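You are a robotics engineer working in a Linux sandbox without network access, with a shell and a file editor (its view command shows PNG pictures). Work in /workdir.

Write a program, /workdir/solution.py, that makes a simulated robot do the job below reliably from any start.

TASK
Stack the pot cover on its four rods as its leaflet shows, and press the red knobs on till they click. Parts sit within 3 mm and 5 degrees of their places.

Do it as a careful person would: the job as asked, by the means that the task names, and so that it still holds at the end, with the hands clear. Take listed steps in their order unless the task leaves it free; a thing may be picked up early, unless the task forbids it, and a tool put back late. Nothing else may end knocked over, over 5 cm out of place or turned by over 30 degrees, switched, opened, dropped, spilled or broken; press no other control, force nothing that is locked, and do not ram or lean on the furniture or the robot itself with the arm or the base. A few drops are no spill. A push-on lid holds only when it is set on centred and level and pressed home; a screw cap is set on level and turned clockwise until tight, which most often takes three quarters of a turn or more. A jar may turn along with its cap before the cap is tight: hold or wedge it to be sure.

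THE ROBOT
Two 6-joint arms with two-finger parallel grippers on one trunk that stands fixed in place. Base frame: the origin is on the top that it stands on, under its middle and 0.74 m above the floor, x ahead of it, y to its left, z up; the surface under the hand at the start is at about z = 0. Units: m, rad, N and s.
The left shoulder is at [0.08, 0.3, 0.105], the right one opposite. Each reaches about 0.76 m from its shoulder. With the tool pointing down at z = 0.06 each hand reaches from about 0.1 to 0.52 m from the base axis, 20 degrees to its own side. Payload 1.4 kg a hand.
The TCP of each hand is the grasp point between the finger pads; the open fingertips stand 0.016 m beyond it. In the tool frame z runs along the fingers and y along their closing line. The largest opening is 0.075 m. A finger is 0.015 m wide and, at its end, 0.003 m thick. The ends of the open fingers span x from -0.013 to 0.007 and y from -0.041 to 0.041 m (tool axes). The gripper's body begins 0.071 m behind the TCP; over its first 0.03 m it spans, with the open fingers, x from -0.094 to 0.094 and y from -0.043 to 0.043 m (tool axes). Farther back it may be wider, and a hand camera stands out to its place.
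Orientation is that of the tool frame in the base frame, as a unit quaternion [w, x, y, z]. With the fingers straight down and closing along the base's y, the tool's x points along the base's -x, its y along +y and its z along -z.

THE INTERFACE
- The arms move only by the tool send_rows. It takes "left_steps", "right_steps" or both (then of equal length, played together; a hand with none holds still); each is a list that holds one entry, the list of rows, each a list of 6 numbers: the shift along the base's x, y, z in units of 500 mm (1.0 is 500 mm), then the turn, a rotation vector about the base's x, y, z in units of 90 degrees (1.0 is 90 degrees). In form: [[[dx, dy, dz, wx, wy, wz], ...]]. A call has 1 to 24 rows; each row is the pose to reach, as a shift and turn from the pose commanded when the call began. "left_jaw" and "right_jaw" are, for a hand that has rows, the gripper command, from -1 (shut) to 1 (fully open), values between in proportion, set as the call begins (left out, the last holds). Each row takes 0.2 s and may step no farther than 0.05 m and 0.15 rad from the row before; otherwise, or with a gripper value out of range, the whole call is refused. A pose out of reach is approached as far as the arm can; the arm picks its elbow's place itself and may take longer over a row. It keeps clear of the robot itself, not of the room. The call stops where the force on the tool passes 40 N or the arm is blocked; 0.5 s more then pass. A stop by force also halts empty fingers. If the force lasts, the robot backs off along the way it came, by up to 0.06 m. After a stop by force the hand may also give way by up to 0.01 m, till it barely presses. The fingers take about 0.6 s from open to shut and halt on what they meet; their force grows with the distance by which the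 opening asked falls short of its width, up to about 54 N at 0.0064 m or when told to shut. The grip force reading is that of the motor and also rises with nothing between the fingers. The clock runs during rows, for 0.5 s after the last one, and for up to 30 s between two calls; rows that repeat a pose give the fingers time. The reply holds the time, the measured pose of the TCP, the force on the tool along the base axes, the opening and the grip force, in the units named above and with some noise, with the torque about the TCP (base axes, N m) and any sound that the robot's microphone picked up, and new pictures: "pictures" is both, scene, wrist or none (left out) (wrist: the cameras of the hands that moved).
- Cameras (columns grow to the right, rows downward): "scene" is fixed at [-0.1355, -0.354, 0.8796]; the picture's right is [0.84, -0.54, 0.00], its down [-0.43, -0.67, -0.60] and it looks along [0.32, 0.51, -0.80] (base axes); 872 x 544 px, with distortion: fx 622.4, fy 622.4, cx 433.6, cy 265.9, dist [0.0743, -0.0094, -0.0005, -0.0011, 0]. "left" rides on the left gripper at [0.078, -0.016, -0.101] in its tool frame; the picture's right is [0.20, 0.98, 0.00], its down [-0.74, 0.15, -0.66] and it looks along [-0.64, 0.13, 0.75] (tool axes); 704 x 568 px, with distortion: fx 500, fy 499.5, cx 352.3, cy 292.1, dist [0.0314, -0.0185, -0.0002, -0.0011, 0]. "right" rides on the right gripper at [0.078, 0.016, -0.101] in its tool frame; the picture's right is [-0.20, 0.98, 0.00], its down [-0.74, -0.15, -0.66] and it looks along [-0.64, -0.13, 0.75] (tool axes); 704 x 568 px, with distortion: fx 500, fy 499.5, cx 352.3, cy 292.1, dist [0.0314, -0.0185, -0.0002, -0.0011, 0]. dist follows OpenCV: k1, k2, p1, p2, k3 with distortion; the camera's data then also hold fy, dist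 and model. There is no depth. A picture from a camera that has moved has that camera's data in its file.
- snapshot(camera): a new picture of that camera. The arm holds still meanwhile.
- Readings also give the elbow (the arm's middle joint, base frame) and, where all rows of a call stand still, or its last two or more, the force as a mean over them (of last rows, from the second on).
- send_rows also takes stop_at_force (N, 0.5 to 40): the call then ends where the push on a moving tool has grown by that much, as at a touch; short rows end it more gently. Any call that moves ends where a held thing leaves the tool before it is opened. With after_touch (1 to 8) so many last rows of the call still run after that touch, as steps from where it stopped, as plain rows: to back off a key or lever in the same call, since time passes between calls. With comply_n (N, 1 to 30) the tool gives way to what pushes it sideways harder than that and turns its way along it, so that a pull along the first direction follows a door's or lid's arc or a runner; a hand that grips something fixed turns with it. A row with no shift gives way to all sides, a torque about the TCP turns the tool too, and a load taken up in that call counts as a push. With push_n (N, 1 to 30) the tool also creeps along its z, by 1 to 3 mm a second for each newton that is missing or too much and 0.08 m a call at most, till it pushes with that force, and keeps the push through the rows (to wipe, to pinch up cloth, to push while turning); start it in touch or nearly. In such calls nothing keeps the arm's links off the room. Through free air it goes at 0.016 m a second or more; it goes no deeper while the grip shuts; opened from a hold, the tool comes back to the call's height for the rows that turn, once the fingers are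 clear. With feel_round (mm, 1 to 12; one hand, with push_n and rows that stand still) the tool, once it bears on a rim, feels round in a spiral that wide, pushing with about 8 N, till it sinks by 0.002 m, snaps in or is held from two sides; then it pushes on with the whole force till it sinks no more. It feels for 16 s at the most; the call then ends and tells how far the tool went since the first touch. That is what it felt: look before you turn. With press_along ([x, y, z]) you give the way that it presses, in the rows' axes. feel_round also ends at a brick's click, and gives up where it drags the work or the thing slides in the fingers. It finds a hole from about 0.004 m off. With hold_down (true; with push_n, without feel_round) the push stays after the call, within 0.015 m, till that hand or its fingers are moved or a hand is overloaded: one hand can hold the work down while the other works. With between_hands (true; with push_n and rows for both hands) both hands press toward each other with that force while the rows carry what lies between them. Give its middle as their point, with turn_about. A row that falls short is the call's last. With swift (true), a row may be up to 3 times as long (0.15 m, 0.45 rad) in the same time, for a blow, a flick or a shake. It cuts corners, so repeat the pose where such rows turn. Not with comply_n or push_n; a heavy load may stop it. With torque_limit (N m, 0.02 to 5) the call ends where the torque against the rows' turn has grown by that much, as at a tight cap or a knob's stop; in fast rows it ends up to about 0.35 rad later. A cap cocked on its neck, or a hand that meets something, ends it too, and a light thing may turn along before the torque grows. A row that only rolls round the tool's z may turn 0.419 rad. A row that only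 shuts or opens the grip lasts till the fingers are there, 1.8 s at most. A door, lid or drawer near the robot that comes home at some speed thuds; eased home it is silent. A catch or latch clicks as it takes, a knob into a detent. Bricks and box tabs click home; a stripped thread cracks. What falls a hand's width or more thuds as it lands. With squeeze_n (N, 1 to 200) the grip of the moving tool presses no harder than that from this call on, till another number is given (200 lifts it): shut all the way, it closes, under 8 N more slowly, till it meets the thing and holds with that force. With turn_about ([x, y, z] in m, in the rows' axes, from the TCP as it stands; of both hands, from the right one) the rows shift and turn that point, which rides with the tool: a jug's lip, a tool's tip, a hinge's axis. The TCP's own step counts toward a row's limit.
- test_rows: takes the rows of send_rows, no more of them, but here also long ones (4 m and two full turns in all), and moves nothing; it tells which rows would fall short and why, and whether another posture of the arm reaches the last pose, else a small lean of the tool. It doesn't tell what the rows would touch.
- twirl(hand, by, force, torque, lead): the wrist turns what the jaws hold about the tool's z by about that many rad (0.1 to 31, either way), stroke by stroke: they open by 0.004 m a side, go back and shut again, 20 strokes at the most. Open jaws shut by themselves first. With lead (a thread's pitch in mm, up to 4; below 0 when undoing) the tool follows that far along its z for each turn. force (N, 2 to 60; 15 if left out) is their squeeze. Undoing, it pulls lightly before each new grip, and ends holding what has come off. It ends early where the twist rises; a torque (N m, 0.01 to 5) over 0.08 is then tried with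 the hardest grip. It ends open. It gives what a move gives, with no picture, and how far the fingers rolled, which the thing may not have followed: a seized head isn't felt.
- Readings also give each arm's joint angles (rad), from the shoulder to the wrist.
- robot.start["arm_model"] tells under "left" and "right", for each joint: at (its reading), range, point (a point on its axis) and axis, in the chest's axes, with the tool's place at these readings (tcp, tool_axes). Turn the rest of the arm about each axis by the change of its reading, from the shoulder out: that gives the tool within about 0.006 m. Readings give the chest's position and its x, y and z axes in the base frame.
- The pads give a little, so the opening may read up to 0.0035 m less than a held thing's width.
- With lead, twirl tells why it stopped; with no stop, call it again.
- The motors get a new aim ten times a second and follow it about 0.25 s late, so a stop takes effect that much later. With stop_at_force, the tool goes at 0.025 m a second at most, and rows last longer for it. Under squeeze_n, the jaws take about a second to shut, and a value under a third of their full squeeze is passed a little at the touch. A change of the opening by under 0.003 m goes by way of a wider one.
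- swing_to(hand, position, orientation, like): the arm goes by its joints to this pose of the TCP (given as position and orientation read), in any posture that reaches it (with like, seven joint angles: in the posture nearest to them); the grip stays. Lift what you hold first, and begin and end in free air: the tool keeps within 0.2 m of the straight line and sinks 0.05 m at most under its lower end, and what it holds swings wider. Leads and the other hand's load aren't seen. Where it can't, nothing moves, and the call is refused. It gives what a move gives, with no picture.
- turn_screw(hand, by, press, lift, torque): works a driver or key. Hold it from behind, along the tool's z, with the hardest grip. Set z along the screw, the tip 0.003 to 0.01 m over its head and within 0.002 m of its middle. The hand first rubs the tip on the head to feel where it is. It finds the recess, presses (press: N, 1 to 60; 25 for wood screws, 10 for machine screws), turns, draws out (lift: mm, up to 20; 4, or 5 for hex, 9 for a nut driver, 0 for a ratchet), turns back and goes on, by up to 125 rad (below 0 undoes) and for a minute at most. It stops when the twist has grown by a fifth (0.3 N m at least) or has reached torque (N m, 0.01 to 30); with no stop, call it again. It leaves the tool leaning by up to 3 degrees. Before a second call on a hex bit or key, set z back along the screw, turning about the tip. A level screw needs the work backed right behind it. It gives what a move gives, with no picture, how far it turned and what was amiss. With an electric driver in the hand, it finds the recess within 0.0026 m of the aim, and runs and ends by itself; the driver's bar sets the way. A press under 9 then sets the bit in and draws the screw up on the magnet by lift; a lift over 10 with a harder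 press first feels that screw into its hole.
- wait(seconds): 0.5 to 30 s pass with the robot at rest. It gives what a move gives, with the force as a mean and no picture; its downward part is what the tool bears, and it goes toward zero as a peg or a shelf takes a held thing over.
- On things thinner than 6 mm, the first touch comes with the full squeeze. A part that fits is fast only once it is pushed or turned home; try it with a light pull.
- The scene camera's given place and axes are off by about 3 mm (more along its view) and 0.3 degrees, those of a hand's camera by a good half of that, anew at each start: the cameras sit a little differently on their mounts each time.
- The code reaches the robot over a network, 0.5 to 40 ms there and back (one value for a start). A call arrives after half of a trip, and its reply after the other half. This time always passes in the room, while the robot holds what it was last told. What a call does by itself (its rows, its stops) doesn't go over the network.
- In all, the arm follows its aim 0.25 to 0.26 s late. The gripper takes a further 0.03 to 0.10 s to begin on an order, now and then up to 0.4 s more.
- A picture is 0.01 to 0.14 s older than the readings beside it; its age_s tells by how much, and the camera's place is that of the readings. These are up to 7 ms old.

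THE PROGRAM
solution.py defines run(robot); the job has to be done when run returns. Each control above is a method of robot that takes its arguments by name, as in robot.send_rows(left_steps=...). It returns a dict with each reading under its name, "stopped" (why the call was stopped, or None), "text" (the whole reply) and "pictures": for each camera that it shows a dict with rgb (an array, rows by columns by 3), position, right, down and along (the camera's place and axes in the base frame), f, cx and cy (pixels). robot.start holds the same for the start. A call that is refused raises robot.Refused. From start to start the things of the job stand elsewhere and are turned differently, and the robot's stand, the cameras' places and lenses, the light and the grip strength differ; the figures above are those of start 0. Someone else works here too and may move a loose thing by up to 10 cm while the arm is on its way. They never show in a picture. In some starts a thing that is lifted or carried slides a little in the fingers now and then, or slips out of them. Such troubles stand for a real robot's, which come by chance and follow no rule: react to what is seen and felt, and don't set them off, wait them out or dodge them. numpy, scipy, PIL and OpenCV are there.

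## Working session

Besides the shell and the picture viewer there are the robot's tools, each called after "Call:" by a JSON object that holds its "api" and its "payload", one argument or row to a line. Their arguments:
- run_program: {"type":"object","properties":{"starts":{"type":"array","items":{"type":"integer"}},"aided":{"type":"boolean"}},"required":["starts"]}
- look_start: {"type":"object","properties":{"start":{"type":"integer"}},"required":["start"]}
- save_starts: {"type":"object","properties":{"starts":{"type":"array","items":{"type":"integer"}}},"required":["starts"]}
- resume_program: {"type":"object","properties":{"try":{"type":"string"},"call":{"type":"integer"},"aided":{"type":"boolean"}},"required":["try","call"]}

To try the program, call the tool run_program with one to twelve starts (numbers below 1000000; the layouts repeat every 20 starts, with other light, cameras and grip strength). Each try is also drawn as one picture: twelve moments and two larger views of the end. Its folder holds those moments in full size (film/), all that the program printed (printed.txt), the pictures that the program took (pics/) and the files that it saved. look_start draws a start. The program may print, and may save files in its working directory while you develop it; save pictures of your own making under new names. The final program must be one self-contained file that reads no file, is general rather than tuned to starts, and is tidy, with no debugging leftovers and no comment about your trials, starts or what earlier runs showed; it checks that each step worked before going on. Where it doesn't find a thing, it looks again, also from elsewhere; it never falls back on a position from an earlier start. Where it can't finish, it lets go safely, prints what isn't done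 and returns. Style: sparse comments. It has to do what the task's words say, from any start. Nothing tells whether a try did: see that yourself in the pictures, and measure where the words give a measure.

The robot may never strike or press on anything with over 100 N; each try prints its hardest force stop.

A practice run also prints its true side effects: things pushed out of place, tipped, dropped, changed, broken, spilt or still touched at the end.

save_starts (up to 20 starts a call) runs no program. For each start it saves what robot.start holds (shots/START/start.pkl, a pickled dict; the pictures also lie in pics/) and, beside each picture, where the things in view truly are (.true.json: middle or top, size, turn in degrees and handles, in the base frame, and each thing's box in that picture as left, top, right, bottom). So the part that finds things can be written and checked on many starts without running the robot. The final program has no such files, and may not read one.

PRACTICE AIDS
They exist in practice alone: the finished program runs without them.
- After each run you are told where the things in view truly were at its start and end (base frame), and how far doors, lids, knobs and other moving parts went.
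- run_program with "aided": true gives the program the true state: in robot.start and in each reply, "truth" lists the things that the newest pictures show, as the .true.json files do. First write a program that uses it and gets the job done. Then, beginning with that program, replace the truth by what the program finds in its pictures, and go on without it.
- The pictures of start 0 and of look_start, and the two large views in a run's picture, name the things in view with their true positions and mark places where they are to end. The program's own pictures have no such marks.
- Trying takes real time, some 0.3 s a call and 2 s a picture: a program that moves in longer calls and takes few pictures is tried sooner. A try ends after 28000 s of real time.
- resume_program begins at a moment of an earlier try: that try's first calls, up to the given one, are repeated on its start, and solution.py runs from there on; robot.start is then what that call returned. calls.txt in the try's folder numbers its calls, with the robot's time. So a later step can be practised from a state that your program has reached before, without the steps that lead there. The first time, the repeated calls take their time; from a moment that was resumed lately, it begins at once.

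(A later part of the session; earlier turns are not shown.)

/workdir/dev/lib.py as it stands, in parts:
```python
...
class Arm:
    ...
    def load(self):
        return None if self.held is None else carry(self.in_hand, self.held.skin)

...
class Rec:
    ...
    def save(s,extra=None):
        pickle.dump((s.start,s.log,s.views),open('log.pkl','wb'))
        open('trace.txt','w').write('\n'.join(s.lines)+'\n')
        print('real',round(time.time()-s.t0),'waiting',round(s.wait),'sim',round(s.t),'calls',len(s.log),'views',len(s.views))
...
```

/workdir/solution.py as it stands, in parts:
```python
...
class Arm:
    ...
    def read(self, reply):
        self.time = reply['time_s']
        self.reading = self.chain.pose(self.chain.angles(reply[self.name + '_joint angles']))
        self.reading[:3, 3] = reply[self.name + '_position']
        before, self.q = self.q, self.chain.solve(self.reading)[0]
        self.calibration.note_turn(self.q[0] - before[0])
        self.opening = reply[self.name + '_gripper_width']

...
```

View /tmp/m239.png

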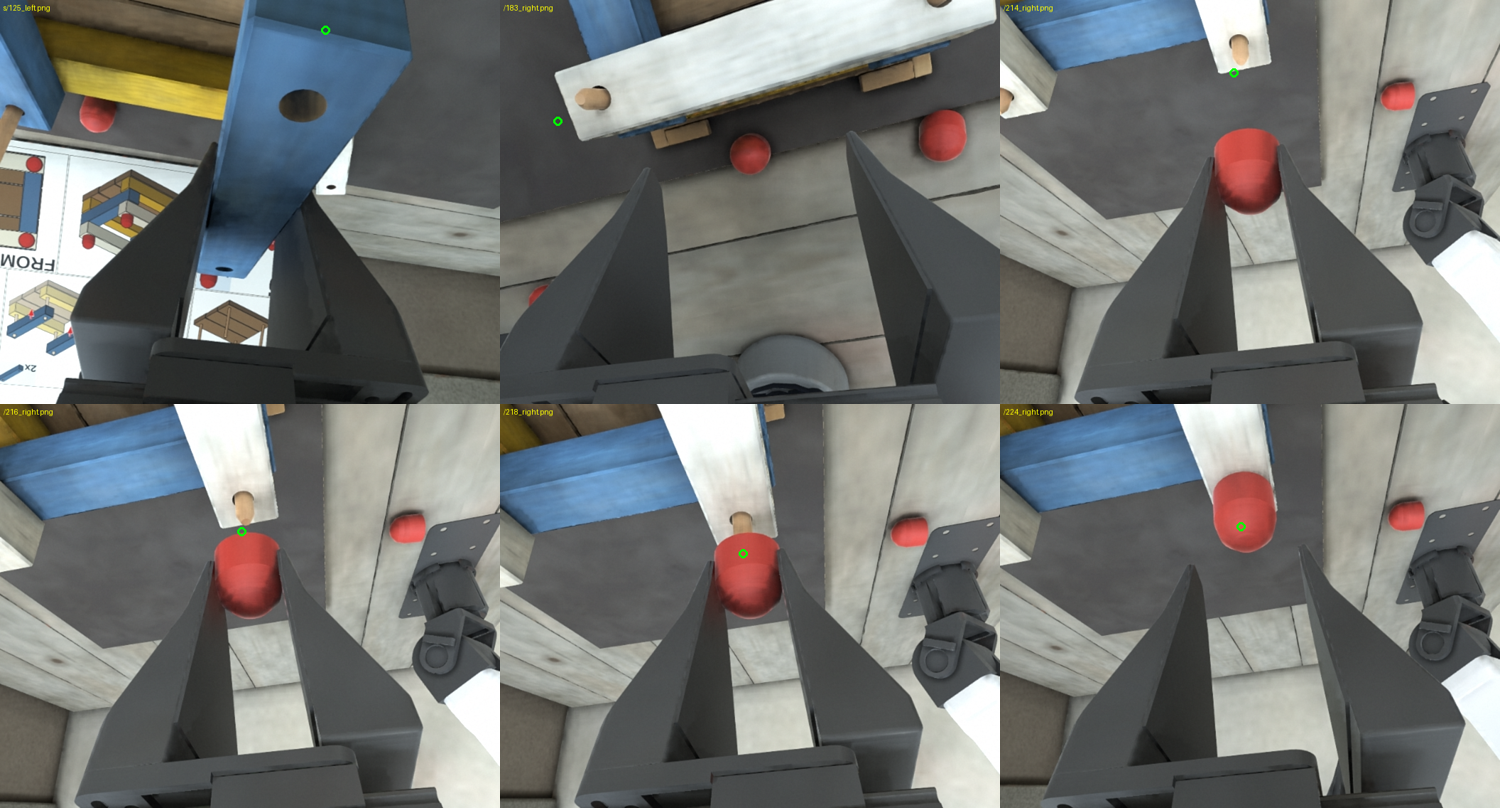

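Call:
{"api": "run_program", "payload": {
  "starts": [240,241,245,246,247,248,249,250,264,272,279,284]
}}

```text
start 240: the program ran to its end; ended at 571 s after 278 calls; force stops 0; side effects: none; picture: runs/025_start240/film.png
truly, at the start (base frame, m): yellow slat middle [0.337, 0.317, 0.027], turned -137.0 degrees; yellow slat middle [0.434, -0.162, 0.027], turned -10.0 degrees; blue slat middle [0.44, 0.449, 0.027], turned -175.0 degrees; blue slat middle [0.156, -0.073, 0.023], turned -162.0 degrees; white slat middle [0.142, 0.444, 0.014], turned -75.0 degrees; white slat middle [0.228, -0.197, 0.027], turned 179.0 degrees; post knob middle [0.343, 0.528, 0.026], turned 127.0 degrees; post knob middle [0.204, 0.092, 0.026], turned 9.0 degrees; post knob middle [0.133, 0.003, 0.012], turned 141.0 degrees; post knob middle [0.445, -0.09, 0.026], turned -92.0 degrees; slat board middle [0.36, 0.15, 0.01], turned -90.0 degrees; pot cover floor middle [0.315, 0.15, 0.071], turned -90.0 degrees; pot cover leaflet middle [0.632, 0.117, 0.133], turned -90.0 degrees; flower box leaflet middle [0.549, -0.25, -0.217], turned -90.0 degrees
truly, at the end (base frame, m): yellow slat middle [0.379, 0.151, 0.043], turned 90.0 degrees; yellow slat middle [0.25, 0.151, 0.043], turned 90.0 degrees; blue slat middle [0.314, 0.086, 0.073], turned 180.0 degrees; blue slat middle [0.315, 0.215, 0.073], turned 0.0 degrees; white slat middle [0.379, 0.15, 0.103], turned 90.0 degrees; white slat middle [0.251, 0.151, 0.103], turned 90.0 degrees; post knob middle [0.251, 0.086, 0.132], turned -6.0 degrees; post knob middle [0.378, 0.215, 0.132], turned -96.0 degrees; post knob middle [0.25, 0.214, 0.132], turned -9.0 degrees; pot cover floor middle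 [0.314, 0.15, 0.071], turned -90.0 degrees; slat board middle [0.36, 0.15, 0.01], turned -90.0 degrees
Trouble: the white slat is not where it was seen.
Trouble: the place for the knob does not suit any more.
The pot cover is stacked.

start 241: the program ran to its end; ended at 468 s after 235 calls; force stops 0; side effects: none; picture: runs/025_start241/film.png
truly, at the start (base frame, m): yellow slat middle [0.181, 0.12, 0.015], turned -91.0 degrees; yellow slat middle [0.413, -0.538, 0.026], turned 86.0 degrees; blue slat middle [0.432, 0.234, 0.027], turned 90.0 degrees; blue slat middle [0.395, -0.31, 0.027], turned 0.0 degrees; white slat middle [0.269, 0.034, 0.027], turned 85.0 degrees; white slat middle [0.395, -0.375, 0.027], turned 0.0 degrees; post knob middle [0.449, 0.076, 0.026], turned 81.0 degrees; post knob middle [0.207, -0.166, 0.026], turned -95.0 degrees; post knob middle [0.207, -0.32, 0.026], turned 104.0 degrees; post knob middle [0.258, -0.364, 0.026], turned 97.0 degrees; slat board middle [0.36, -0.15, 0.01], turned -90.0 degrees; pot cover floor middle [0.315, -0.15, 0.071], turned -90.0 degrees; pot cover leaflet middle [0.643, -0.091, 0.133], turned -93.0 degrees
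truly, at the end (base frame, m): yellow slat middle [0.379, -0.151, 0.043], turned -90.0 degrees; yellow slat middle [0.25, -0.149, 0.043], turned -90.0 degrees; blue slat middle [0.316, -0.086, 0.073], turned 180.0 degrees; blue slat middle [0.314, -0.214, 0.073], turned 0.0 degrees; white slat middle [0.25, -0.15, 0.103], turned 90.0 degrees; white slat middle [0.378, -0.15, 0.103], turned 90.0 degrees; post knob middle [0.251, -0.214, 0.132], turned -8.0 degrees; post knob middle [0.379, -0.214, 0.132], turned 51.0 degrees; post knob middle [0.251, -0.086, 0.132], turned -129.0 degrees; pot cover floor middle [0.315, -0.15, 0.071], turned -90.0 degrees; slat board middle [0.36, -0.15, 0.01], turned -90.0 degrees
The pot cover is stacked.

start 245: the program ran to its end; ended at 620 s after 290 calls; force stops 0; side effects: none; picture: runs/025_start245/film.png
truly, at the start (base frame, m): yellow slat middle [0.395, 0.125, 0.027], turned 0.0 degrees; yellow slat middle [0.312, -0.213, 0.027], turned 0.0 degrees; blue slat middle [0.444, 0.244, 0.027], turned -28.0 degrees; blue slat middle [0.167, -0.328, 0.02], turned 102.0 degrees; white slat middle [0.156, 0.074, 0.014], turned 93.0 degrees; white slat middle [0.451, -0.444, 0.027], turned -151.0 degrees; post knob middle [0.482, -0.052, 0.026], turned -154.0 degrees; post knob middle [0.134, 0.184, 0.013], turned 121.0 degrees; post knob middle [0.491, -0.168, 0.026], turned -133.0 degrees; post knob middle [0.319, -0.451, 0.026], turned 130.0 degrees; slat board middle [0.36, -0.1, 0.01], turned -90.0 degrees; pot cover floor middle [0.315, -0.1, 0.071], turned -90.0 degrees; pot cover leaflet middle [0.644, -0.107, 0.133], turned -89.0 degrees
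truly, at the end (base frame, m): yellow slat middle [0.251, -0.099, 0.043], turned -90.0 degrees; yellow slat middle [0.38, -0.1, 0.043], turned 90.0 degrees; blue slat middle [0.315, -0.035, 0.073], turned 0.0 degrees; blue slat middle [0.315, -0.164, 0.073], turned 180.0 degrees; white slat middle [0.38, -0.101, 0.103], turned 90.0 degrees; white slat middle [0.251, -0.1, 0.103], turned -90.0 degrees; post knob middle [0.379, -0.036, 0.132], turned -164.0 degrees; post knob middle [0.379, -0.164, 0.132], turned 56.0 degrees; post knob middle [0.251, -0.164, 0.132], turned -128.0 degrees; post knob middle [0.251, -0.036, 0.132], turned -103.0 degrees; pot cover floor middle [0.315, -0.1, 0.071], turned -90.0 degrees; slat board middle [0.36, -0.1, 0.01], turned -90.0 degrees
Trouble: the place for the blue slat does not suit any more.
Trouble: the white slat is no longer where it was seen.
Trouble: the white slat is not where it was seen.
The pot cover is stacked.

start 246: the program ran to its end; ended at 528 s after 244 calls; force stops 0; side effects: none; picture: runs/025_start246/film.png
truly, at the start (base frame, m): yellow slat middle [0.154, 0.172, 0.014], turned -104.0 degrees; yellow slat middle [0.41, -0.366, 0.027], turned -127.0 degrees; blue slat middle [0.386, 0.116, 0.027], turned 6.0 degrees; blue slat middle [0.168, -0.456, 0.022], turned -119.0 degrees; white slat middle [0.327, -0.009, 0.027], turned -27.0 degrees; white slat middle [0.256, -0.306, 0.027], turned -8.0 degrees; post knob middle [0.203, -0.208, 0.026], turned 36.0 degrees; post knob middle [0.203, -0.057, 0.026], turned -174.0 degrees; post knob middle [0.331, -0.528, 0.026], turned 104.0 degrees; slat board middle [0.36, -0.15, 0.01], turned -90.0 degrees; pot cover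 floor middle [0.315, -0.15, 0.071], turned -90.0 degrees; pot cover leaflet middle [0.653, -0.15, 0.133], turned -89.0 degrees
truly, at the end (base frame, m): yellow slat middle [0.379, -0.149, 0.043], turned -90.0 degrees; yellow slat middle [0.25, -0.149, 0.043], turned -90.0 degrees; blue slat middle [0.314, -0.086, 0.073], turned 0.0 degrees; blue slat middle [0.314, -0.213, 0.073], turned 0.0 degrees; white slat middle [0.251, -0.15, 0.103], turned 90.0 degrees; white slat middle [0.379, -0.15, 0.103], turned 90.0 degrees; post knob middle [0.251, -0.214, 0.132], turned 149.0 degrees; post knob middle [0.379, -0.086, 0.132], turned -19.0 degrees; post knob middle [0.379, -0.214, 0.132], turned -32.0 degrees; post knob middle [0.251, -0.086, 0.132], turned -132.0 degrees; pot cover floor middle [0.315, -0.15, 0.071], turned -90.0 degrees; slat board middle [0.36, -0.15, 0.01], turned -90.0 degrees
The pot cover is stacked.

start 247: the program ran to its end; ended at 496 s after 235 calls; force stops 0; side effects: none; picture: runs/025_start247/film.png
truly, at the start (base frame, m): yellow slat middle [0.212, 0.394, 0.027], turned -11.0 degrees; yellow slat middle [0.374, -0.104, 0.027], turned 7.0 degrees; blue slat middle [0.244, 0.531, 0.027], turned -69.0 degrees; blue slat middle [0.167, 0.132, 0.022], turned 120.0 degrees; white slat middle [0.418, 0.39, 0.027], turned 179.0 degrees; white slat middle [0.445, -0.016, 0.027], turned 12.0 degrees; post knob middle [0.169, 0.511, 0.014], turned 116.0 degrees; post knob middle [0.45, 0.18, 0.026], turned -76.0 degrees; post knob middle [0.209, -0.011, 0.026], turned -154.0 degrees; post knob middle [0.186, 0.287, 0.014], turned 46.0 degrees; slat board middle [0.36, 0.25, 0.01], turned -90.0 degrees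; pot cover floor middle [0.315, 0.25, 0.071], turned -90.0 degrees; pot cover leaflet middle [0.642, 0.27, 0.133], turned -91.0 degrees
truly, at the end (base frame, m): yellow slat middle [0.378, 0.251, 0.043], turned -90.0 degrees; yellow slat middle [0.251, 0.25, 0.043], turned -90.0 degrees; blue slat middle [0.316, 0.315, 0.073], turned -180.0 degrees; blue slat middle [0.314, 0.186, 0.073], turned 180.0 degrees; white slat middle [0.379, 0.251, 0.103], turned 90.0 degrees; white slat middle [0.251, 0.251, 0.103], turned -90.0 degrees; post knob middle [0.379, 0.186, 0.132], turned 61.0 degrees; post knob middle [0.251, 0.314, 0.132], turned -108.0 degrees; post knob middle [0.379, 0.314, 0.132], turned -91.0 degrees; post knob middle [0.251, 0.186, 0.132], turned -75.0 degrees; pot cover floor middle [0.315, 0.25, 0.071], turned -90.0 degrees; slat board middle [0.36, 0.25, 0.01], turned -90.0 degrees
The pot cover is stacked.

start 248: the program ran to its end; ended at 444 s after 221 calls; force stops 0; side effects: none; picture: runs/025_start248/film.png
truly, at the start (base frame, m): yellow slat middle [0.201, 0.069, 0.027], turned -84.0 degrees; yellow slat middle [0.449, -0.493, 0.027], turned 138.0 degrees; blue slat middle [0.455, 0.197, 0.027], turned -44.0 degrees; blue slat middle [0.395, -0.31, 0.027], turned 0.0 degrees; white slat middle [0.456, -0.1, 0.027], turned -107.0 degrees; white slat middle [0.395, -0.375, 0.027], turned 0.0 degrees; post knob middle [0.303, 0.091, 0.026], turned 10.0 degrees; post knob middle [0.402, -0.261, 0.026], turned -157.0 degrees; post knob middle [0.201, -0.338, 0.026], turned -133.0 degrees; post knob middle [0.252, -0.347, 0.026], turned 104.0 degrees; slat board middle [0.36, -0.15, 0.01], turned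 -90.0 degrees; pot cover floor middle [0.315, -0.15, 0.071], turned -90.0 degrees; pot cover leaflet middle [0.636, -0.123, 0.133], turned -89.0 degrees
truly, at the end (base frame, m): yellow slat middle [0.251, -0.149, 0.043], turned -90.0 degrees; yellow slat middle [0.38, -0.151, 0.043], turned -90.0 degrees; blue slat middle [0.316, -0.085, 0.073], turned 0.0 degrees; blue slat middle [0.314, -0.215, 0.073], turned 0.0 degrees; white slat middle [0.379, -0.151, 0.103], turned -90.0 degrees; white slat middle [0.251, -0.15, 0.103], turned 90.0 degrees; post knob middle [0.251, -0.086, 0.132], turned 27.0 degrees; post knob middle [0.379, -0.086, 0.132], turned -141.0 degrees; post knob middle [0.251, -0.214, 0.132], turned 172.0 degrees; pot cover floor middle [0.315, -0.15, 0.071], turned -90.0 degrees; slat board middle [0.36, -0.15, 0.01], turned -90.0 degrees
The pot cover is stacked.

start 249: the program ran to its end; ended at 476 s after 232 calls; force stops 0; side effects: none; picture: runs/025_start249/film.png
truly, at the start (base frame, m): yellow slat middle [0.373, 0.081, 0.027], turned -85.0 degrees; yellow slat middle [0.395, -0.39, 0.027], turned 0.0 degrees; blue slat middle [0.305, 0.27, 0.027], turned -81.0 degrees; blue slat middle [0.464, -0.279, 0.027], turned -91.0 degrees; white slat middle [0.458, -0.03, 0.027], turned -76.0 degrees; white slat middle [0.42, -0.486, 0.026], turned -140.0 degrees; post knob middle [0.445, 0.155, 0.026], turned 129.0 degrees; post knob middle [0.481, 0.229, 0.026], turned 71.0 degrees; post knob middle [0.209, -0.421, 0.026], turned -47.0 degrees; post knob middle [0.273, -0.3, 0.026], turned -85.0 degrees; slat board middle [0.36, -0.1, 0.01], turned -90.0 degrees; pot cover floor middle [0.315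, -0.1, 0.071], turned -90.0 degrees; pot cover leaflet middle [0.654, -0.088, 0.133], turned -90.0 degrees
truly, at the end (base frame, m): yellow slat middle [0.379, -0.101, 0.043], turned -90.0 degrees; yellow slat middle [0.251, -0.1, 0.043], turned 90.0 degrees; blue slat middle [0.314, -0.036, 0.073], turned 0.0 degrees; blue slat middle [0.315, -0.164, 0.073], turned -180.0 degrees; white slat middle [0.252, -0.1, 0.103], turned -90.0 degrees; white slat middle [0.378, -0.1, 0.103], turned -90.0 degrees; post knob middle [0.379, -0.036, 0.132], turned 95.0 degrees; post knob middle [0.251, -0.164, 0.132], turned 5.0 degrees; post knob middle [0.379, -0.164, 0.132], turned 57.0 degrees; post knob middle [0.251, -0.036, 0.132], turned 23.0 degrees; pot cover floor middle [0.315, -0.1, 0.071], turned -90.0 degrees; slat board middle [0.36, -0.1, 0.01], turned -90.0 degrees
The pot cover is stacked.

start 250: the program ran to its end; ended at 657 s after 310 calls; force stops 0; side effects: none; picture: runs/025_start250/film.png
truly, at the start (base frame, m): yellow slat middle [0.395, 0.075, 0.027], turned 0.0 degrees; yellow slat middle [0.409, -0.48, 0.027], turned 65.0 degrees; blue slat middle [0.328, 0.165, 0.027], turned -25.0 degrees; blue slat middle [0.463, -0.197, 0.027], turned -97.0 degrees; white slat middle [0.346, -0.022, 0.027], turned 164.0 degrees; white slat middle [0.141, -0.373, 0.014], turned -108.0 degrees; post knob middle [0.216, 0.152, 0.026], turned 148.0 degrees; post knob middle [0.203, -0.067, 0.026], turned 82.0 degrees; post knob middle [0.141, -0.032, 0.013], turned 121.0 degrees; post knob middle [0.139, -0.207, 0.013], turned 36.0 degrees; slat board middle [0.36, -0.15, 0.01], turned -90.0 degrees; pot cover floor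 middle [0.315, -0.15, 0.071], turned -90.0 degrees; pot cover leaflet middle [0.636, -0.152, 0.133], turned -90.0 degrees
truly, at the end (base frame, m): yellow slat middle [0.379, -0.15, 0.043], turned 90.0 degrees; yellow slat middle [0.252, -0.149, 0.043], turned -90.0 degrees; blue slat middle [0.316, -0.086, 0.073], turned 0.0 degrees; blue slat middle [0.316, -0.213, 0.073], turned 180.0 degrees; white slat middle [0.251, -0.15, 0.103], turned 90.0 degrees; white slat middle [0.38, -0.15, 0.103], turned 90.0 degrees; post knob middle [0.251, -0.086, 0.132], turned 165.0 degrees; post knob middle [0.379, -0.214, 0.132], turned -144.0 degrees; post knob middle [0.379, -0.086, 0.132], turned 141.0 degrees; post knob middle [0.251, -0.214, 0.132], turned -168.0 degrees; pot cover floor middle [0.315, -0.15, 0.071], turned -90.0 degrees; slat board middle [0.36, -0.15, 0.01], turned -90.0 degrees
Trouble: the fingers met something on their way to the white slat.
The pot cover is stacked.

start 264: the program ran to its end; ended at 562 s after 292 calls; force stops 0; side effects: none; picture: runs/025_start264/film.png
truly, at the start (base frame, m): yellow slat middle [0.395, 0.175, 0.027], turned 0.0 degrees; yellow slat middle [0.417, -0.442, 0.024], turned 170.0 degrees; blue slat middle [0.401, 0.087, 0.027], turned 21.0 degrees; blue slat middle [0.241, -0.352, 0.027], turned -8.0 degrees; white slat middle [0.401, 0.326, 0.027], turned -146.0 degrees; white slat middle [0.317, -0.202, 0.027], turned 5.0 degrees; post knob middle [0.165, 0.116, 0.014], turned -67.0 degrees; post knob middle [0.155, 0.298, 0.013], turned 155.0 degrees; post knob middle [0.183, -0.203, 0.014], turned -47.0 degrees; post knob middle [0.461, -0.138, 0.026], turned 179.0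 degrees; slat board middle [0.36, -0.05, 0.01], turned -90.0 degrees; pot cover floor middle [0.315, -0.05, 0.071], turned -90.0 degrees; pot cover leaflet middle [0.638, -0.07, 0.133], turned -89.0 degrees
truly, at the end (base frame, m): yellow slat middle [0.251, -0.05, 0.043], turned -90.0 degrees; yellow slat middle [0.38, -0.05, 0.043], turned -90.0 degrees; blue slat middle [0.316, 0.014, 0.073], turned 1.0 degrees; blue slat middle [0.316, -0.113, 0.073], turned 0.0 degrees; white slat middle [0.379, -0.049, 0.103], turned 90.0 degrees; white slat middle [0.252, -0.049, 0.103], turned 90.0 degrees; post knob middle [0.251, 0.014, 0.132], turned -139.0 degrees; post knob middle [0.379, 0.014, 0.132], turned -43.0 degrees; post knob middle [0.379, -0.114, 0.132], turned 27.0 degrees; post knob middle [0.251, -0.114, 0.132], turned -110.0 degrees; pot cover floor middle [0.315, -0.05, 0.071], turned -90.0 degrees
Trouble: the fingers met something on their way to the knob.
The pot cover is stacked.

start 272: the program ran to its end; ended at 496 s after 252 calls; force stops 0; side effects: none; picture: runs/025_start272/film.png
truly, at the start (base frame, m): yellow slat middle [0.178, -0.039, 0.015], turned 92.0 degrees; yellow slat middle [0.462, -0.489, 0.027], turned -135.0 degrees; blue slat middle [0.458, 0.044, 0.027], turned -94.0 degrees; blue slat middle [0.427, -0.321, 0.027], turned 137.0 degrees; white slat middle [0.213, 0.181, 0.027], turned -177.0 degrees; white slat middle [0.247, -0.351, 0.027], turned -73.0 degrees; post knob middle [0.145, 0.114, 0.013], turned 171.0 degrees; post knob middle [0.174, -0.214, 0.014], turned -169.0 degrees; post knob middle [0.345, -0.494, 0.026], turned -47.0 degrees; post knob middle [0.166, -0.154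, 0.014], turned 106.0 degrees; slat board middle [0.36, -0.15, 0.01], turned -90.0 degrees; pot cover floor middle [0.315, -0.15, 0.071], turned -90.0 degrees; pot cover leaflet middle [0.642, -0.174, 0.133], turned -90.0 degrees
truly, at the end (base frame, m): yellow slat middle [0.378, -0.151, 0.043], turned 90.0 degrees; yellow slat middle [0.25, -0.151, 0.043], turned -90.0 degrees; blue slat middle [0.314, -0.087, 0.073], turned 180.0 degrees; blue slat middle [0.314, -0.215, 0.073], turned -180.0 degrees; white slat middle [0.379, -0.151, 0.103], turned -90.0 degrees; white slat middle [0.25, -0.15, 0.103], turned 90.0 degrees; post knob middle [0.378, -0.087, 0.132], turned -154.0 degrees; post knob middle [0.25, -0.214, 0.132], turned 85.0 degrees; post knob middle [0.25, -0.086, 0.132], turned 85.0 degrees; post knob middle [0.378, -0.215, 0.132], turned -128.0 degrees; pot cover floor middle [0.314, -0.151, 0.071], turned -90.0 degrees; slat board middle [0.36, -0.15, 0.01], turned -90.0 degrees
The pot cover is stacked.

start 279: the program ran to its end; ended at 588 s after 289 calls; force stops 0; side effects: none; picture: runs/025_start279/film.png
truly, at the start (base frame, m): yellow slat middle [0.441, 0.235, 0.027], turned -121.0 degrees; yellow slat middle [0.196, -0.284, 0.027], turned 120.0 degrees; blue slat middle [0.296, 0.296, 0.027], turned -149.0 degrees; blue slat middle [0.382, -0.359, 0.027], turned -7.0 degrees; white slat middle [0.42, 0.093, 0.027], turned 20.0 degrees; white slat middle [0.369, -0.219, 0.027], turned 126.0 degrees; post knob middle [0.125, 0.184, 0.013], turned 82.0 degrees; post knob middle [0.183, -0.142, 0.018], turned -6.0 degrees; post knob middle [0.457, -0.101, 0.026], turned 147.0 degrees; post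 knob middle [0.205, -0.023, 0.026], turned 18.0 degrees; slat board middle [0.36, -0.05, 0.01], turned -90.0 degrees; pot cover floor middle [0.315, -0.05, 0.071], turned -90.0 degrees; pot cover leaflet middle [0.646, -0.099, 0.133], turned -88.0 degrees
truly, at the end (base frame, m): yellow slat middle [0.251, -0.049, 0.043], turned 90.0 degrees; yellow slat middle [0.378, -0.051, 0.043], turned -90.0 degrees; blue slat middle [0.315, 0.015, 0.073], turned -180.0 degrees; blue slat middle [0.315, -0.114, 0.073], turned 0.0 degrees; white slat middle [0.251, -0.05, 0.103], turned -90.0 degrees; white slat middle [0.378, -0.05, 0.103], turned -90.0 degrees; post knob middle [0.379, 0.014, 0.132], turned 26.0 degrees; post knob middle [0.379, -0.114, 0.132], turned -115.0 degrees; post knob middle [0.251, 0.014, 0.132], turned 150.0 degrees; post knob middle [0.251, -0.114, 0.132], turned 129.0 degrees
Trouble: the yellow slat has left the fingers.
Trouble: the white slat has left the fingers.
The pot cover is stacked.

start 284: the program ran to its end; ended at 619 s after 314 calls; force stops 0; side effects: none; picture: runs/025_start284/film.png
truly, at the start (base frame, m): yellow slat middle [0.395, 0.175, 0.027], turned 0.0 degrees; yellow slat middle [0.417, -0.442, 0.024], turned 170.0 degrees; blue slat middle [0.401, 0.087, 0.027], turned 21.0 degrees; blue slat middle [0.241, -0.352, 0.027], turned -8.0 degrees; white slat middle [0.401, 0.326, 0.027], turned -146.0 degrees; white slat middle [0.317, -0.202, 0.027], turned 5.0 degrees; post knob middle [0.165, 0.116, 0.014], turned -67.0 degrees; post knob middle [0.155, 0.298, 0.013], turned 155.0 degrees; post knob middle [0.183, -0.203, 0.014], turned -47.0 degrees; post knob middle [0.461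, -0.138, 0.026], turned 179.0 degrees; slat board middle [0.36, -0.05, 0.01], turned -90.0 degrees; pot cover floor middle [0.315, -0.05, 0.071], turned -90.0 degrees; pot cover leaflet middle [0.638, -0.07, 0.133], turned -89.0 degrees
truly, at the end (base frame, m): yellow slat middle [0.38, -0.049, 0.043], turned -90.0 degrees; yellow slat middle [0.25, -0.05, 0.043], turned -90.0 degrees; blue slat middle [0.316, 0.014, 0.073], turned 0.0 degrees; blue slat middle [0.314, -0.114, 0.073], turned 0.0 degrees; white slat middle [0.378, -0.05, 0.103], turned 90.0 degrees; white slat middle [0.251, -0.05, 0.103], turned 90.0 degrees; post knob middle [0.251, 0.014, 0.132], turned -141.0 degrees; post knob middle [0.379, 0.014, 0.132], turned 43.0 degrees; post knob middle [0.251, -0.114, 0.132], turned 46.0 degrees; post knob middle [0.379, -0.114, 0.132], turned 179.0 degrees; pot cover floor middle [0.315, -0.05, 0.071], turned -90.0 degrees; slat board middle [0.36, -0.05, 0.01], turned -90.0 degrees
Trouble: the yellow slat is no longer where it was seen.
Trouble: the yellow slat is not where it was seen.
Trouble: the knob is not where it was seen.
Trouble: the fingers met something on their way to the knob.
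Trouble: the fingers met something on their way to the knob.
The pot cover is stacked.
```

```bash
cd /workdir && python3 -c "
from PIL import Image, ImageDraw
import glob, json, numpy as np
m=Image.new('RGB',(1650,1212))
for r,(s,P) in enumerate([(240,[.379,.086,.132]),(241,[.379,-.086,.132]),(248,[.379,-.214,.132])]):
    P=np.array(P); fs=sorted(glob.glob(f'runs/025_start{s}/pics/*.png')); sel=[]
    for f in fs:
        if 'scene' in f: continue
        j=json.load(open(f[:-4]+'.json'))
        d=P-np.array(j['position']); z=d@np.array(j['along'])
        if z<=0.02: continue
        u=j['cx']+j['f']*(d@np.array(j['right']))/z; v=j['cy']+j['f']*(d@np.array(j['down']))/z
        if 0<u<704 and 0<v<300: sel.append((f,u,v))
    print(s,[x[0][-13:] for x in sel[-8:]],fs[-1][-13:])
    for i,(f,u,v) in enumerate(sel[-2:]):
        im=Image.open(f).convert('RGB'); d=ImageDraw.Draw(im); d.ellipse((u-6,v-6,u+6,v+6),outline='lime',width=3); d.text((5,5),f[-28:],fill='yellow')
        m.paste(im.resize((500,404)),(i*500,r*404))
    m.paste(Image.open(sorted(glob.glob(f'runs/025_start{s}/film/*.png'))[-1]).convert('RGB').resize((648,404)),(1000,r*404))
m.save('/tmp/m3.png')
"
```

```text
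240 ['/199_left.png', '/201_left.png', '/210_left.png', '/222_left.png', '/264_left.png', '/267_left.png', '/269_left.png', '/273_left.png'] /314_left.png
241 ['176_right.png', '186_right.png', '197_right.png', '217_right.png', '237_right.png', '239_right.png', '241_right.png', '245_right.png'] 266_right.png
248 ['161_right.png', '167_right.png', '198_right.png', '200_right.png', '202_right.png', '206_right.png', '228_right.png', '230_right.png'] 250_right.png
```

View /tmp/m3.png

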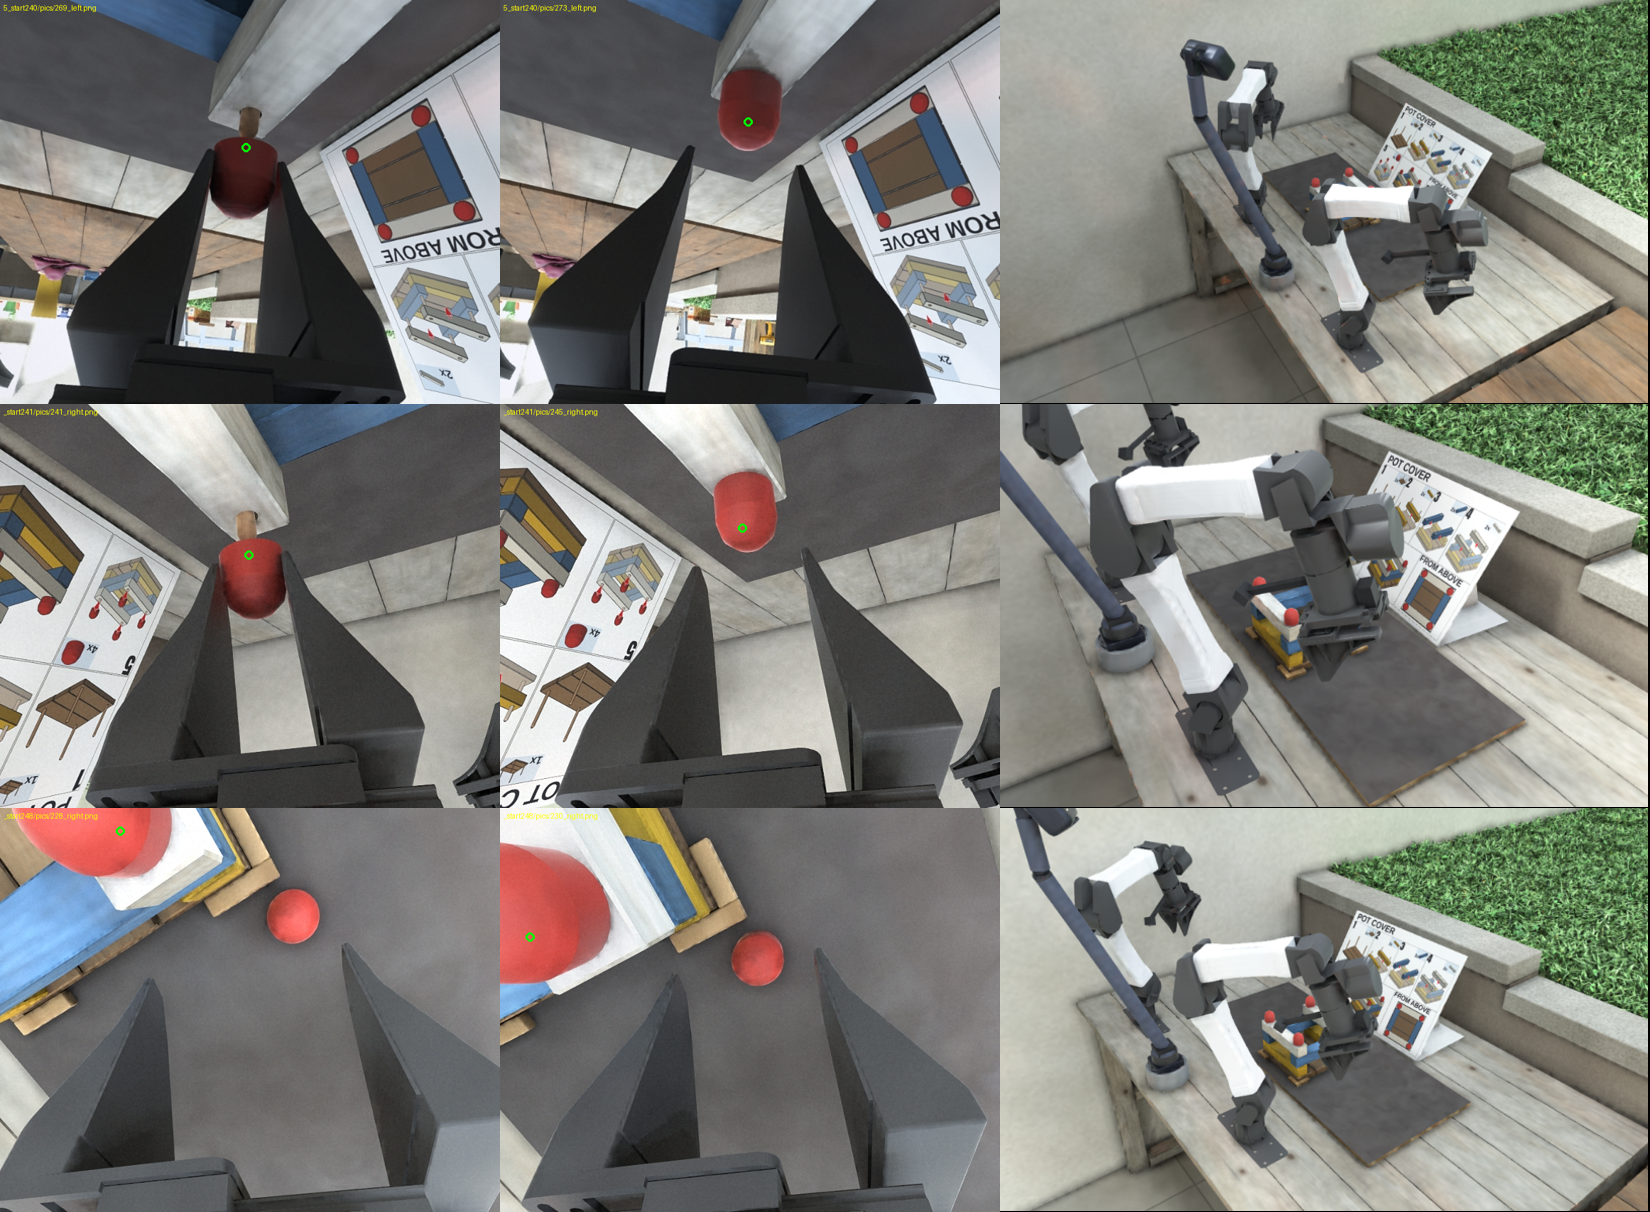

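```bash
cd /workdir && cmp solution.py runs/025_start284/solution.py && echo "same as tested"; sed -n 1,50p solution.py; echo ...; grep -n "#" solution.py | head -80; grep -n "print(" solution.py; python3 - <<'E'
import ast,re
s=open('/workdir/solution.py').read(); t=ast.parse(s)
names=[n.name for n in ast.walk(t) if isinstance(n,(ast.FunctionDef,ast.ClassDef))]
names+=[x.id for n in t.body if isinstance(n,ast.Assign) for g in n.targets for x in ast.walk(g) if isinstance(x,ast.Name)]
names+=[(a.asname or a.name).split('.')[0] for n in t.body if isinstance(n,(ast.Import,ast.ImportFrom)) for a in n.names]
print('unused:',[n for n in names if len(re.findall(r'\b'+n+r'\b',s))<2 and not n.startswith('__')])
E
```

```text
same as tested
"""Stacks the pot cover: yellow, blue and white slats over the four rods, then the red knobs.

The arms' readings are off by degrees, so each arm is calibrated against the cover's floor
with its own camera. Parts are located by fitting their edges, on the table and in the hand.
Poses are 4 x 4 matrices; units are m, rad and N.
"""
import dataclasses
import functools
import itertools

import cv2
import numpy as np
from scipy import ndimage
from scipy.linalg import block_diag
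from scipy.spatial.transform import Rotation

LAYERS = ('yellow', 'blue', 'white', 'red')
SLAT_HALF = np.array([0.080, 0.014, 0.015])
CHAMFER = 0.001
HOLE_RADIUS = 0.0046
ROD_SPAN = 0.064
ROD_RADIUS = 0.004
ROD_TIP_RADIUS = 0.002
ROD_TOP = 0.131
FLOOR_HALF = 0.080
FLOOR_TOP = 0.0278
GROOVE = 0.0268
BRACKET = (0.0563, 0.0906, 0.020)
BOARD_MIDDLE = np.array([0.045, 0.0])
BOARD_HALF = np.array([0.16, 0.38])
BOARD_TOP = 0.012
TABLE_HALF = 0.67
TABLE_END = 0.44
BOARD_TINT = np.array([1.06, 1.0, 0.98])
CORNERS = np.array([[1, 1], [1, -1], [-1, -1], [-1, 1]])
X, Y, Z = np.eye(3)
DEG = np.pi / 180


# ---------------------------------------------------------------- geometry

def unit(v):
    v = np.asarray(v, float)
    return v / np.maximum(np.linalg.norm(v, axis=-1, keepdims=True), 1e-12)


def shift(v):
    v = np.asarray(v, float)
    T = np.tile(np.eye(4), v.shape[:-1] + (1, 1))
    T[..., :3, 3] = v
...
40:# ---------------------------------------------------------------- geometry
140:# ---------------------------------------------------------------- kinematics
286:# ---------------------------------------------------------------- pictures and edge fitting
485:# ---------------------------------------------------------------- the cover's floor
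612:# ---------------------------------------------------------------- slats and knobs
1072:# ---------------------------------------------------------------- the robot's shape and the room
1080:# Sections through a finger: z, x from, x to, thickness.
1212:# ---------------------------------------------------------------- an arm
1540:            # A knob's size tells its distance poorly, so the grip is trusted unless the knob visibly moved.
1571:# ---------------------------------------------------------------- choosing grips
1728:        cost += 0.5 * (hole[:, 1] < -0.55 * hole[:, 2])  # The camera should see the near hole.
1822:    # The knob may be laid down again where it can be gripped from its dome's side, and so be stood up.
1901:# ---------------------------------------------------------------- keeping track of the parts
2136:# ---------------------------------------------------------------- the job
1484:                print(f'Trouble: {trouble}.')
2393:            print(f'Trouble: {trouble}.')
2431:        print('Not done: the floor of the cover was not found.')
2434:    print('Not done: still to be put on: ' + ', '.join(left_out) + '.' if left_out else 'The pot cover is stacked.')
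unused: []
```

```bash
cd /workdir && sed -n 2245,2434p solution.py; cat runs/02[45]_start*/printed.txt | sort | uniq -c | sort -rn; grep -l -E "left the (fingers|tool)" runs/02[45]_start*/printed.txt; grep -l "met something" runs/02[45]_start*/printed.txt
```

```text
            way = self.way_to_seat(move)
            if apart(arm.pose, way[-2]) < 0.005:
                break
        arm.settle(way[-2], 0.0006)
        arm.way_out = way
        return way

    def thread(self, move):
        """Brings the part over the rods and a little way down them. If it lands on their tips, it tries beside."""
        arm, seat, goal = move.arm, move.seat, move.goal
        arm.go_near(self.way_to_seat(move)[-1])
        self.unsure, arm.clicked = seat, False
        view = arm.look()
        ahead = unit(gap(view.pose, arm.pose)[:3] * [1, 1, 0])
        for attempt, offset in enumerate(PROBES @ [ahead, np.cross(Z, ahead)]):
            move.goal = shift(offset) @ goal
            if not offset.any() and (attempt or view.floor_match < SIGHTED):
                self.survey.sight_floor(arm)
            arm.go(self.way_to_seat(move)[-1])
            arm.look()
            way = self.line_up(move)
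            arm.ease([way[2]], TOUCH, 1 if seat.is_knob else 2)
            reached = arm.pose @ arm.in_hand
            if reached[2, 3] - seat.half[2] < ROD_TOP - 0.005:
                if attempt:
                    move.goal = shift(gap(goal, reached)[:3] * [1, 1, 0]) @ goal
                return
            arm.withdraw()
            self.check_load(arm)
        move.part.failures.append((arm.name, arm.pose))
        raise Trouble(f'the {move.part.name} does not go over the rod tips')

    def bring_home(self, move):
        """Takes a threaded slat down to its seat, or presses a knob until it clicks. True if that was felt."""
        arm = move.arm
        for depth in (0.005, 0.008, 0.011, 0.014):
            home = move.goal @ inv(arm.in_hand)
            if move.seat.is_knob:
                if not arm.clicked:
                    arm.ease([shift(-depth * Z) @ home], PRESS, 1)
                if arm.clicked:
                    arm.settle(home, 0.002)
                    return True
            elif arm.ease([home], TOUCH + 3):
                return True
            arm.look()
            home = move.goal @ inv(arm.in_hand)
            arm.settle(shift((arm.pose[2, 3] - home[2, 3] + 0.002) * Z) @ home, 0.001)
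        return False

    def seat(self, move, regripped=False):
        """Brings a threaded part home, lets go and looks at it. A slat that is stopped twice is taken off again."""
        arm, seat = move.arm, move.seat
        felt = self.bring_home(move)
        if regripped and not seat.is_knob and apart(arm.pose @ arm.in_hand, seat.pose) > 0.012:
            move.part.failures.append((arm.name, arm.pose))
            self.survey.upset = True
            raise Trouble(f'something keeps the {seat.name} from its seat')
        arm.release(RELEASE)
        arm.withdraw()
        pose = self.survey.on_rods(arm.look(), seat)
        if not felt or pose is None or apart(pose, seat.pose) > SEATED:
            raise Trouble(f'the {seat.name} does not seem to be home')
        self.world.stacked.append(seat)
        self.unsure = None

    def regrip(self, seat, pose):
        """Takes hold of a part that sits on its rods short of home."""
        options = [(cost, arm, grip, goal) for arm in self.arms
                   for cost, goal, _, grip in zip(*seat_options(arm, [seat]), GRIPS[seat.is_knob].poses)]
        cost, arm, grip, goal = min(options, key=lambda option: option[0])
        move = Move(cost, arm, Part(seat.kind, pose), inv(grip), goal=goal, seat=seat)
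        self.busy, arm.in_hand, arm.clicked = arm, move.in_hand, False
        way = self.way_to_seat(move)
        tool = shift((pose[2, 3] - goal[2, 3]) * Z) @ way[0]
        arm.go(shift(max(tool[2, 3] + 0.032 - way[-1][2, 3], 0) * Z) @ way[-1], RELEASE)
        arm.way_out = way
        if not arm.ease([tool], TOUCH):
            raise Trouble(f'the fingers met something on their way to the {seat.name}')
        arm.grip(0)
        arm.hold(move.part, move.in_hand)
        arm.look()
        return move

    def lay_down(self, move):
        arm, part = move.arm, move.part
        part.failures.append((arm.name, move.goal @ inv(arm.in_hand)))
        arm.go(raised(move.goal @ inv(arm.in_hand), APPROACH))
        self.survey.take_in(arm.look())
        tool = move.goal @ inv(arm.in_hand)
        if clearance(carry(move.goal[None], part.skin), 0, self.world.parts()) < -0.001 or not np.isfinite(
                access_cost(arm, way_up(tool[None]), 0.033, spare=0)):
            raise Trouble(f'the place for the {part.name} does not suit any more')
        arm.way_out = way_up(tool)
        arm.glide(raised(tool, 0.028))
        arm.ease([shift(-0.001 * Z) @ tool], TOUCH)
        if arm.pose[2, 3] - tool[2, 3] > 0.008:
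            raise Trouble(f'the {part.name} met something on its way down')
        arm.release(RELEASE - 0.004 * (abs(tool[2, 1]) > 0.5))
        part.pose, part.sharpness, part.failures = move.goal, 0.4, []
        if part.tilt() < 0.7:
            part.pose = rested(self.world, levelled(part), part.skin)
        self.world.loose.append(part)
        arm.withdraw()

    def resolve(self):
        """Finds out where a part is that left the hand over its rods, and brings it home if it is on them."""
        arm, seat = self.busy, self.unsure
        for _ in range(2):
            view = self.survey.close_view(arm, seat, arm.q)
            pose = self.survey.on_rods(view, seat)
            if pose is not None:
                break
            self.survey.take_in(view)
            self.survey.tried.append(view.pose)
        else:
            self.unsure = None
            return
        self.world.loose = [part for part in self.world.loose if apart(part.pose, pose) > 0.02]
        if apart(pose, seat.pose) < SEATED and (arm.clicked or not seat.is_knob):
            self.world.stacked.append(seat)
            self.unsure = None
        else:
            self.seat(self.regrip(seat, pose), regripped=True)

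    def step(self, kind):
        holder = next((arm for arm in self.arms if arm.held), None)
        if holder is not None:
            self.check_load(holder)
            move = self.plan_held(holder, kind)
        elif self.unsure is not None:
            self.resolve()
            return
        else:
            self.survey.find(kind)
            move = self.choose(kind)
            self.pick(move)
        self.unsure = None
        if move.seat is None:
            self.lay_down(move)
        else:
            self.thread(move)
            self.seat(move)

    def attempt(self, action, *arguments):
        try:
            action(*arguments)
        except Trouble as trouble:
            print(f'Trouble: {trouble}.')
            for arm in self.arms:
                arm.recover()
                if arm.lost is not None:
                    self.survey.suspect(arm.lost)
                    self.survey.upset, arm.lost = True, None
            return False
        return True

    def work(self):
        world = self.world
        if not any(self.attempt(self.survey.find_cover) for _ in range(3)):
            return
        for arm in self.arms:
            any(self.attempt(self.survey.calibrate, arm) for _ in range(3))
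        self.attempt(self.survey.take_stock)
        counts = []
        for _ in range(MAX_STEPS):
            kind = next(filter(world.free_seats, LAYERS), None)
            counts.append(len(world.stacked))
            stuck = counts.count(counts[-1]) > MAX_STEPS_PER_PART or self.survey.floor_moved
            if kind is None or stuck or self.arms[0].time > MAX_SECONDS:
                break
            self.attempt(self.step, kind)

    def finish(self):
        for arm in self.arms:
            if arm.held is not None:
                arm.held.failures.append((arm.name, arm.pose))
                any(self.attempt(self.step, arm.held.kind) or arm.held is None for _ in range(3))
            any(self.attempt(arm.park) for _ in range(2))


def run(robot):
    job = Job(robot)
    job.work()
    job.finish()
    if job.world.floor is None:
        print('Not done: the floor of the cover was not found.')
        return
    left_out = [seat.name for kind in LAYERS for seat in job.world.free_seats(kind)]
    print('Not done: still to be put on: ' + ', '.join(left_out) + '.' if left_out else 'The pot cover is stacked.')
     24 The pot cover is stacked.
      5 Trouble: the fingers met something on their way to the knob.
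      4 Trouble: the knob is not where it was seen.
      3 Trouble: the yellow slat is not where it was seen.
      3 Trouble: the white slat has left the fingers.
      2 Trouble: the white slat is not where it was seen.
      2 Trouble: the white slat is no longer where it was seen.
      1 Trouble: the yellow slat is no longer where it was seen.
      1 Trouble: the yellow slat has left the fingers.
      1 Trouble: the place for the knob does not suit any more.
      1 Trouble: the place for the blue slat does not suit any more.
      1 Trouble: the knob is no longer where it was seen.
      1 Trouble: the fingers met something on their way to the white slat.
      1 Trouble: the blue slat is no longer where it was seen.
      1 Trouble: no knob was found.
      1 Trouble: a move of the right arm stopped in row 2 (right hand): the held thing left the tool; the commanded pose is now the measured one.
runs/024_start234/printed.txt
runs/024_start242/printed.txt
runs/025_start279/printed.txt
runs/024_start234/printed.txt
runs/025_start250/printed.txt
runs/025_start264/printed.txt
runs/025_start284/printed.txt
```

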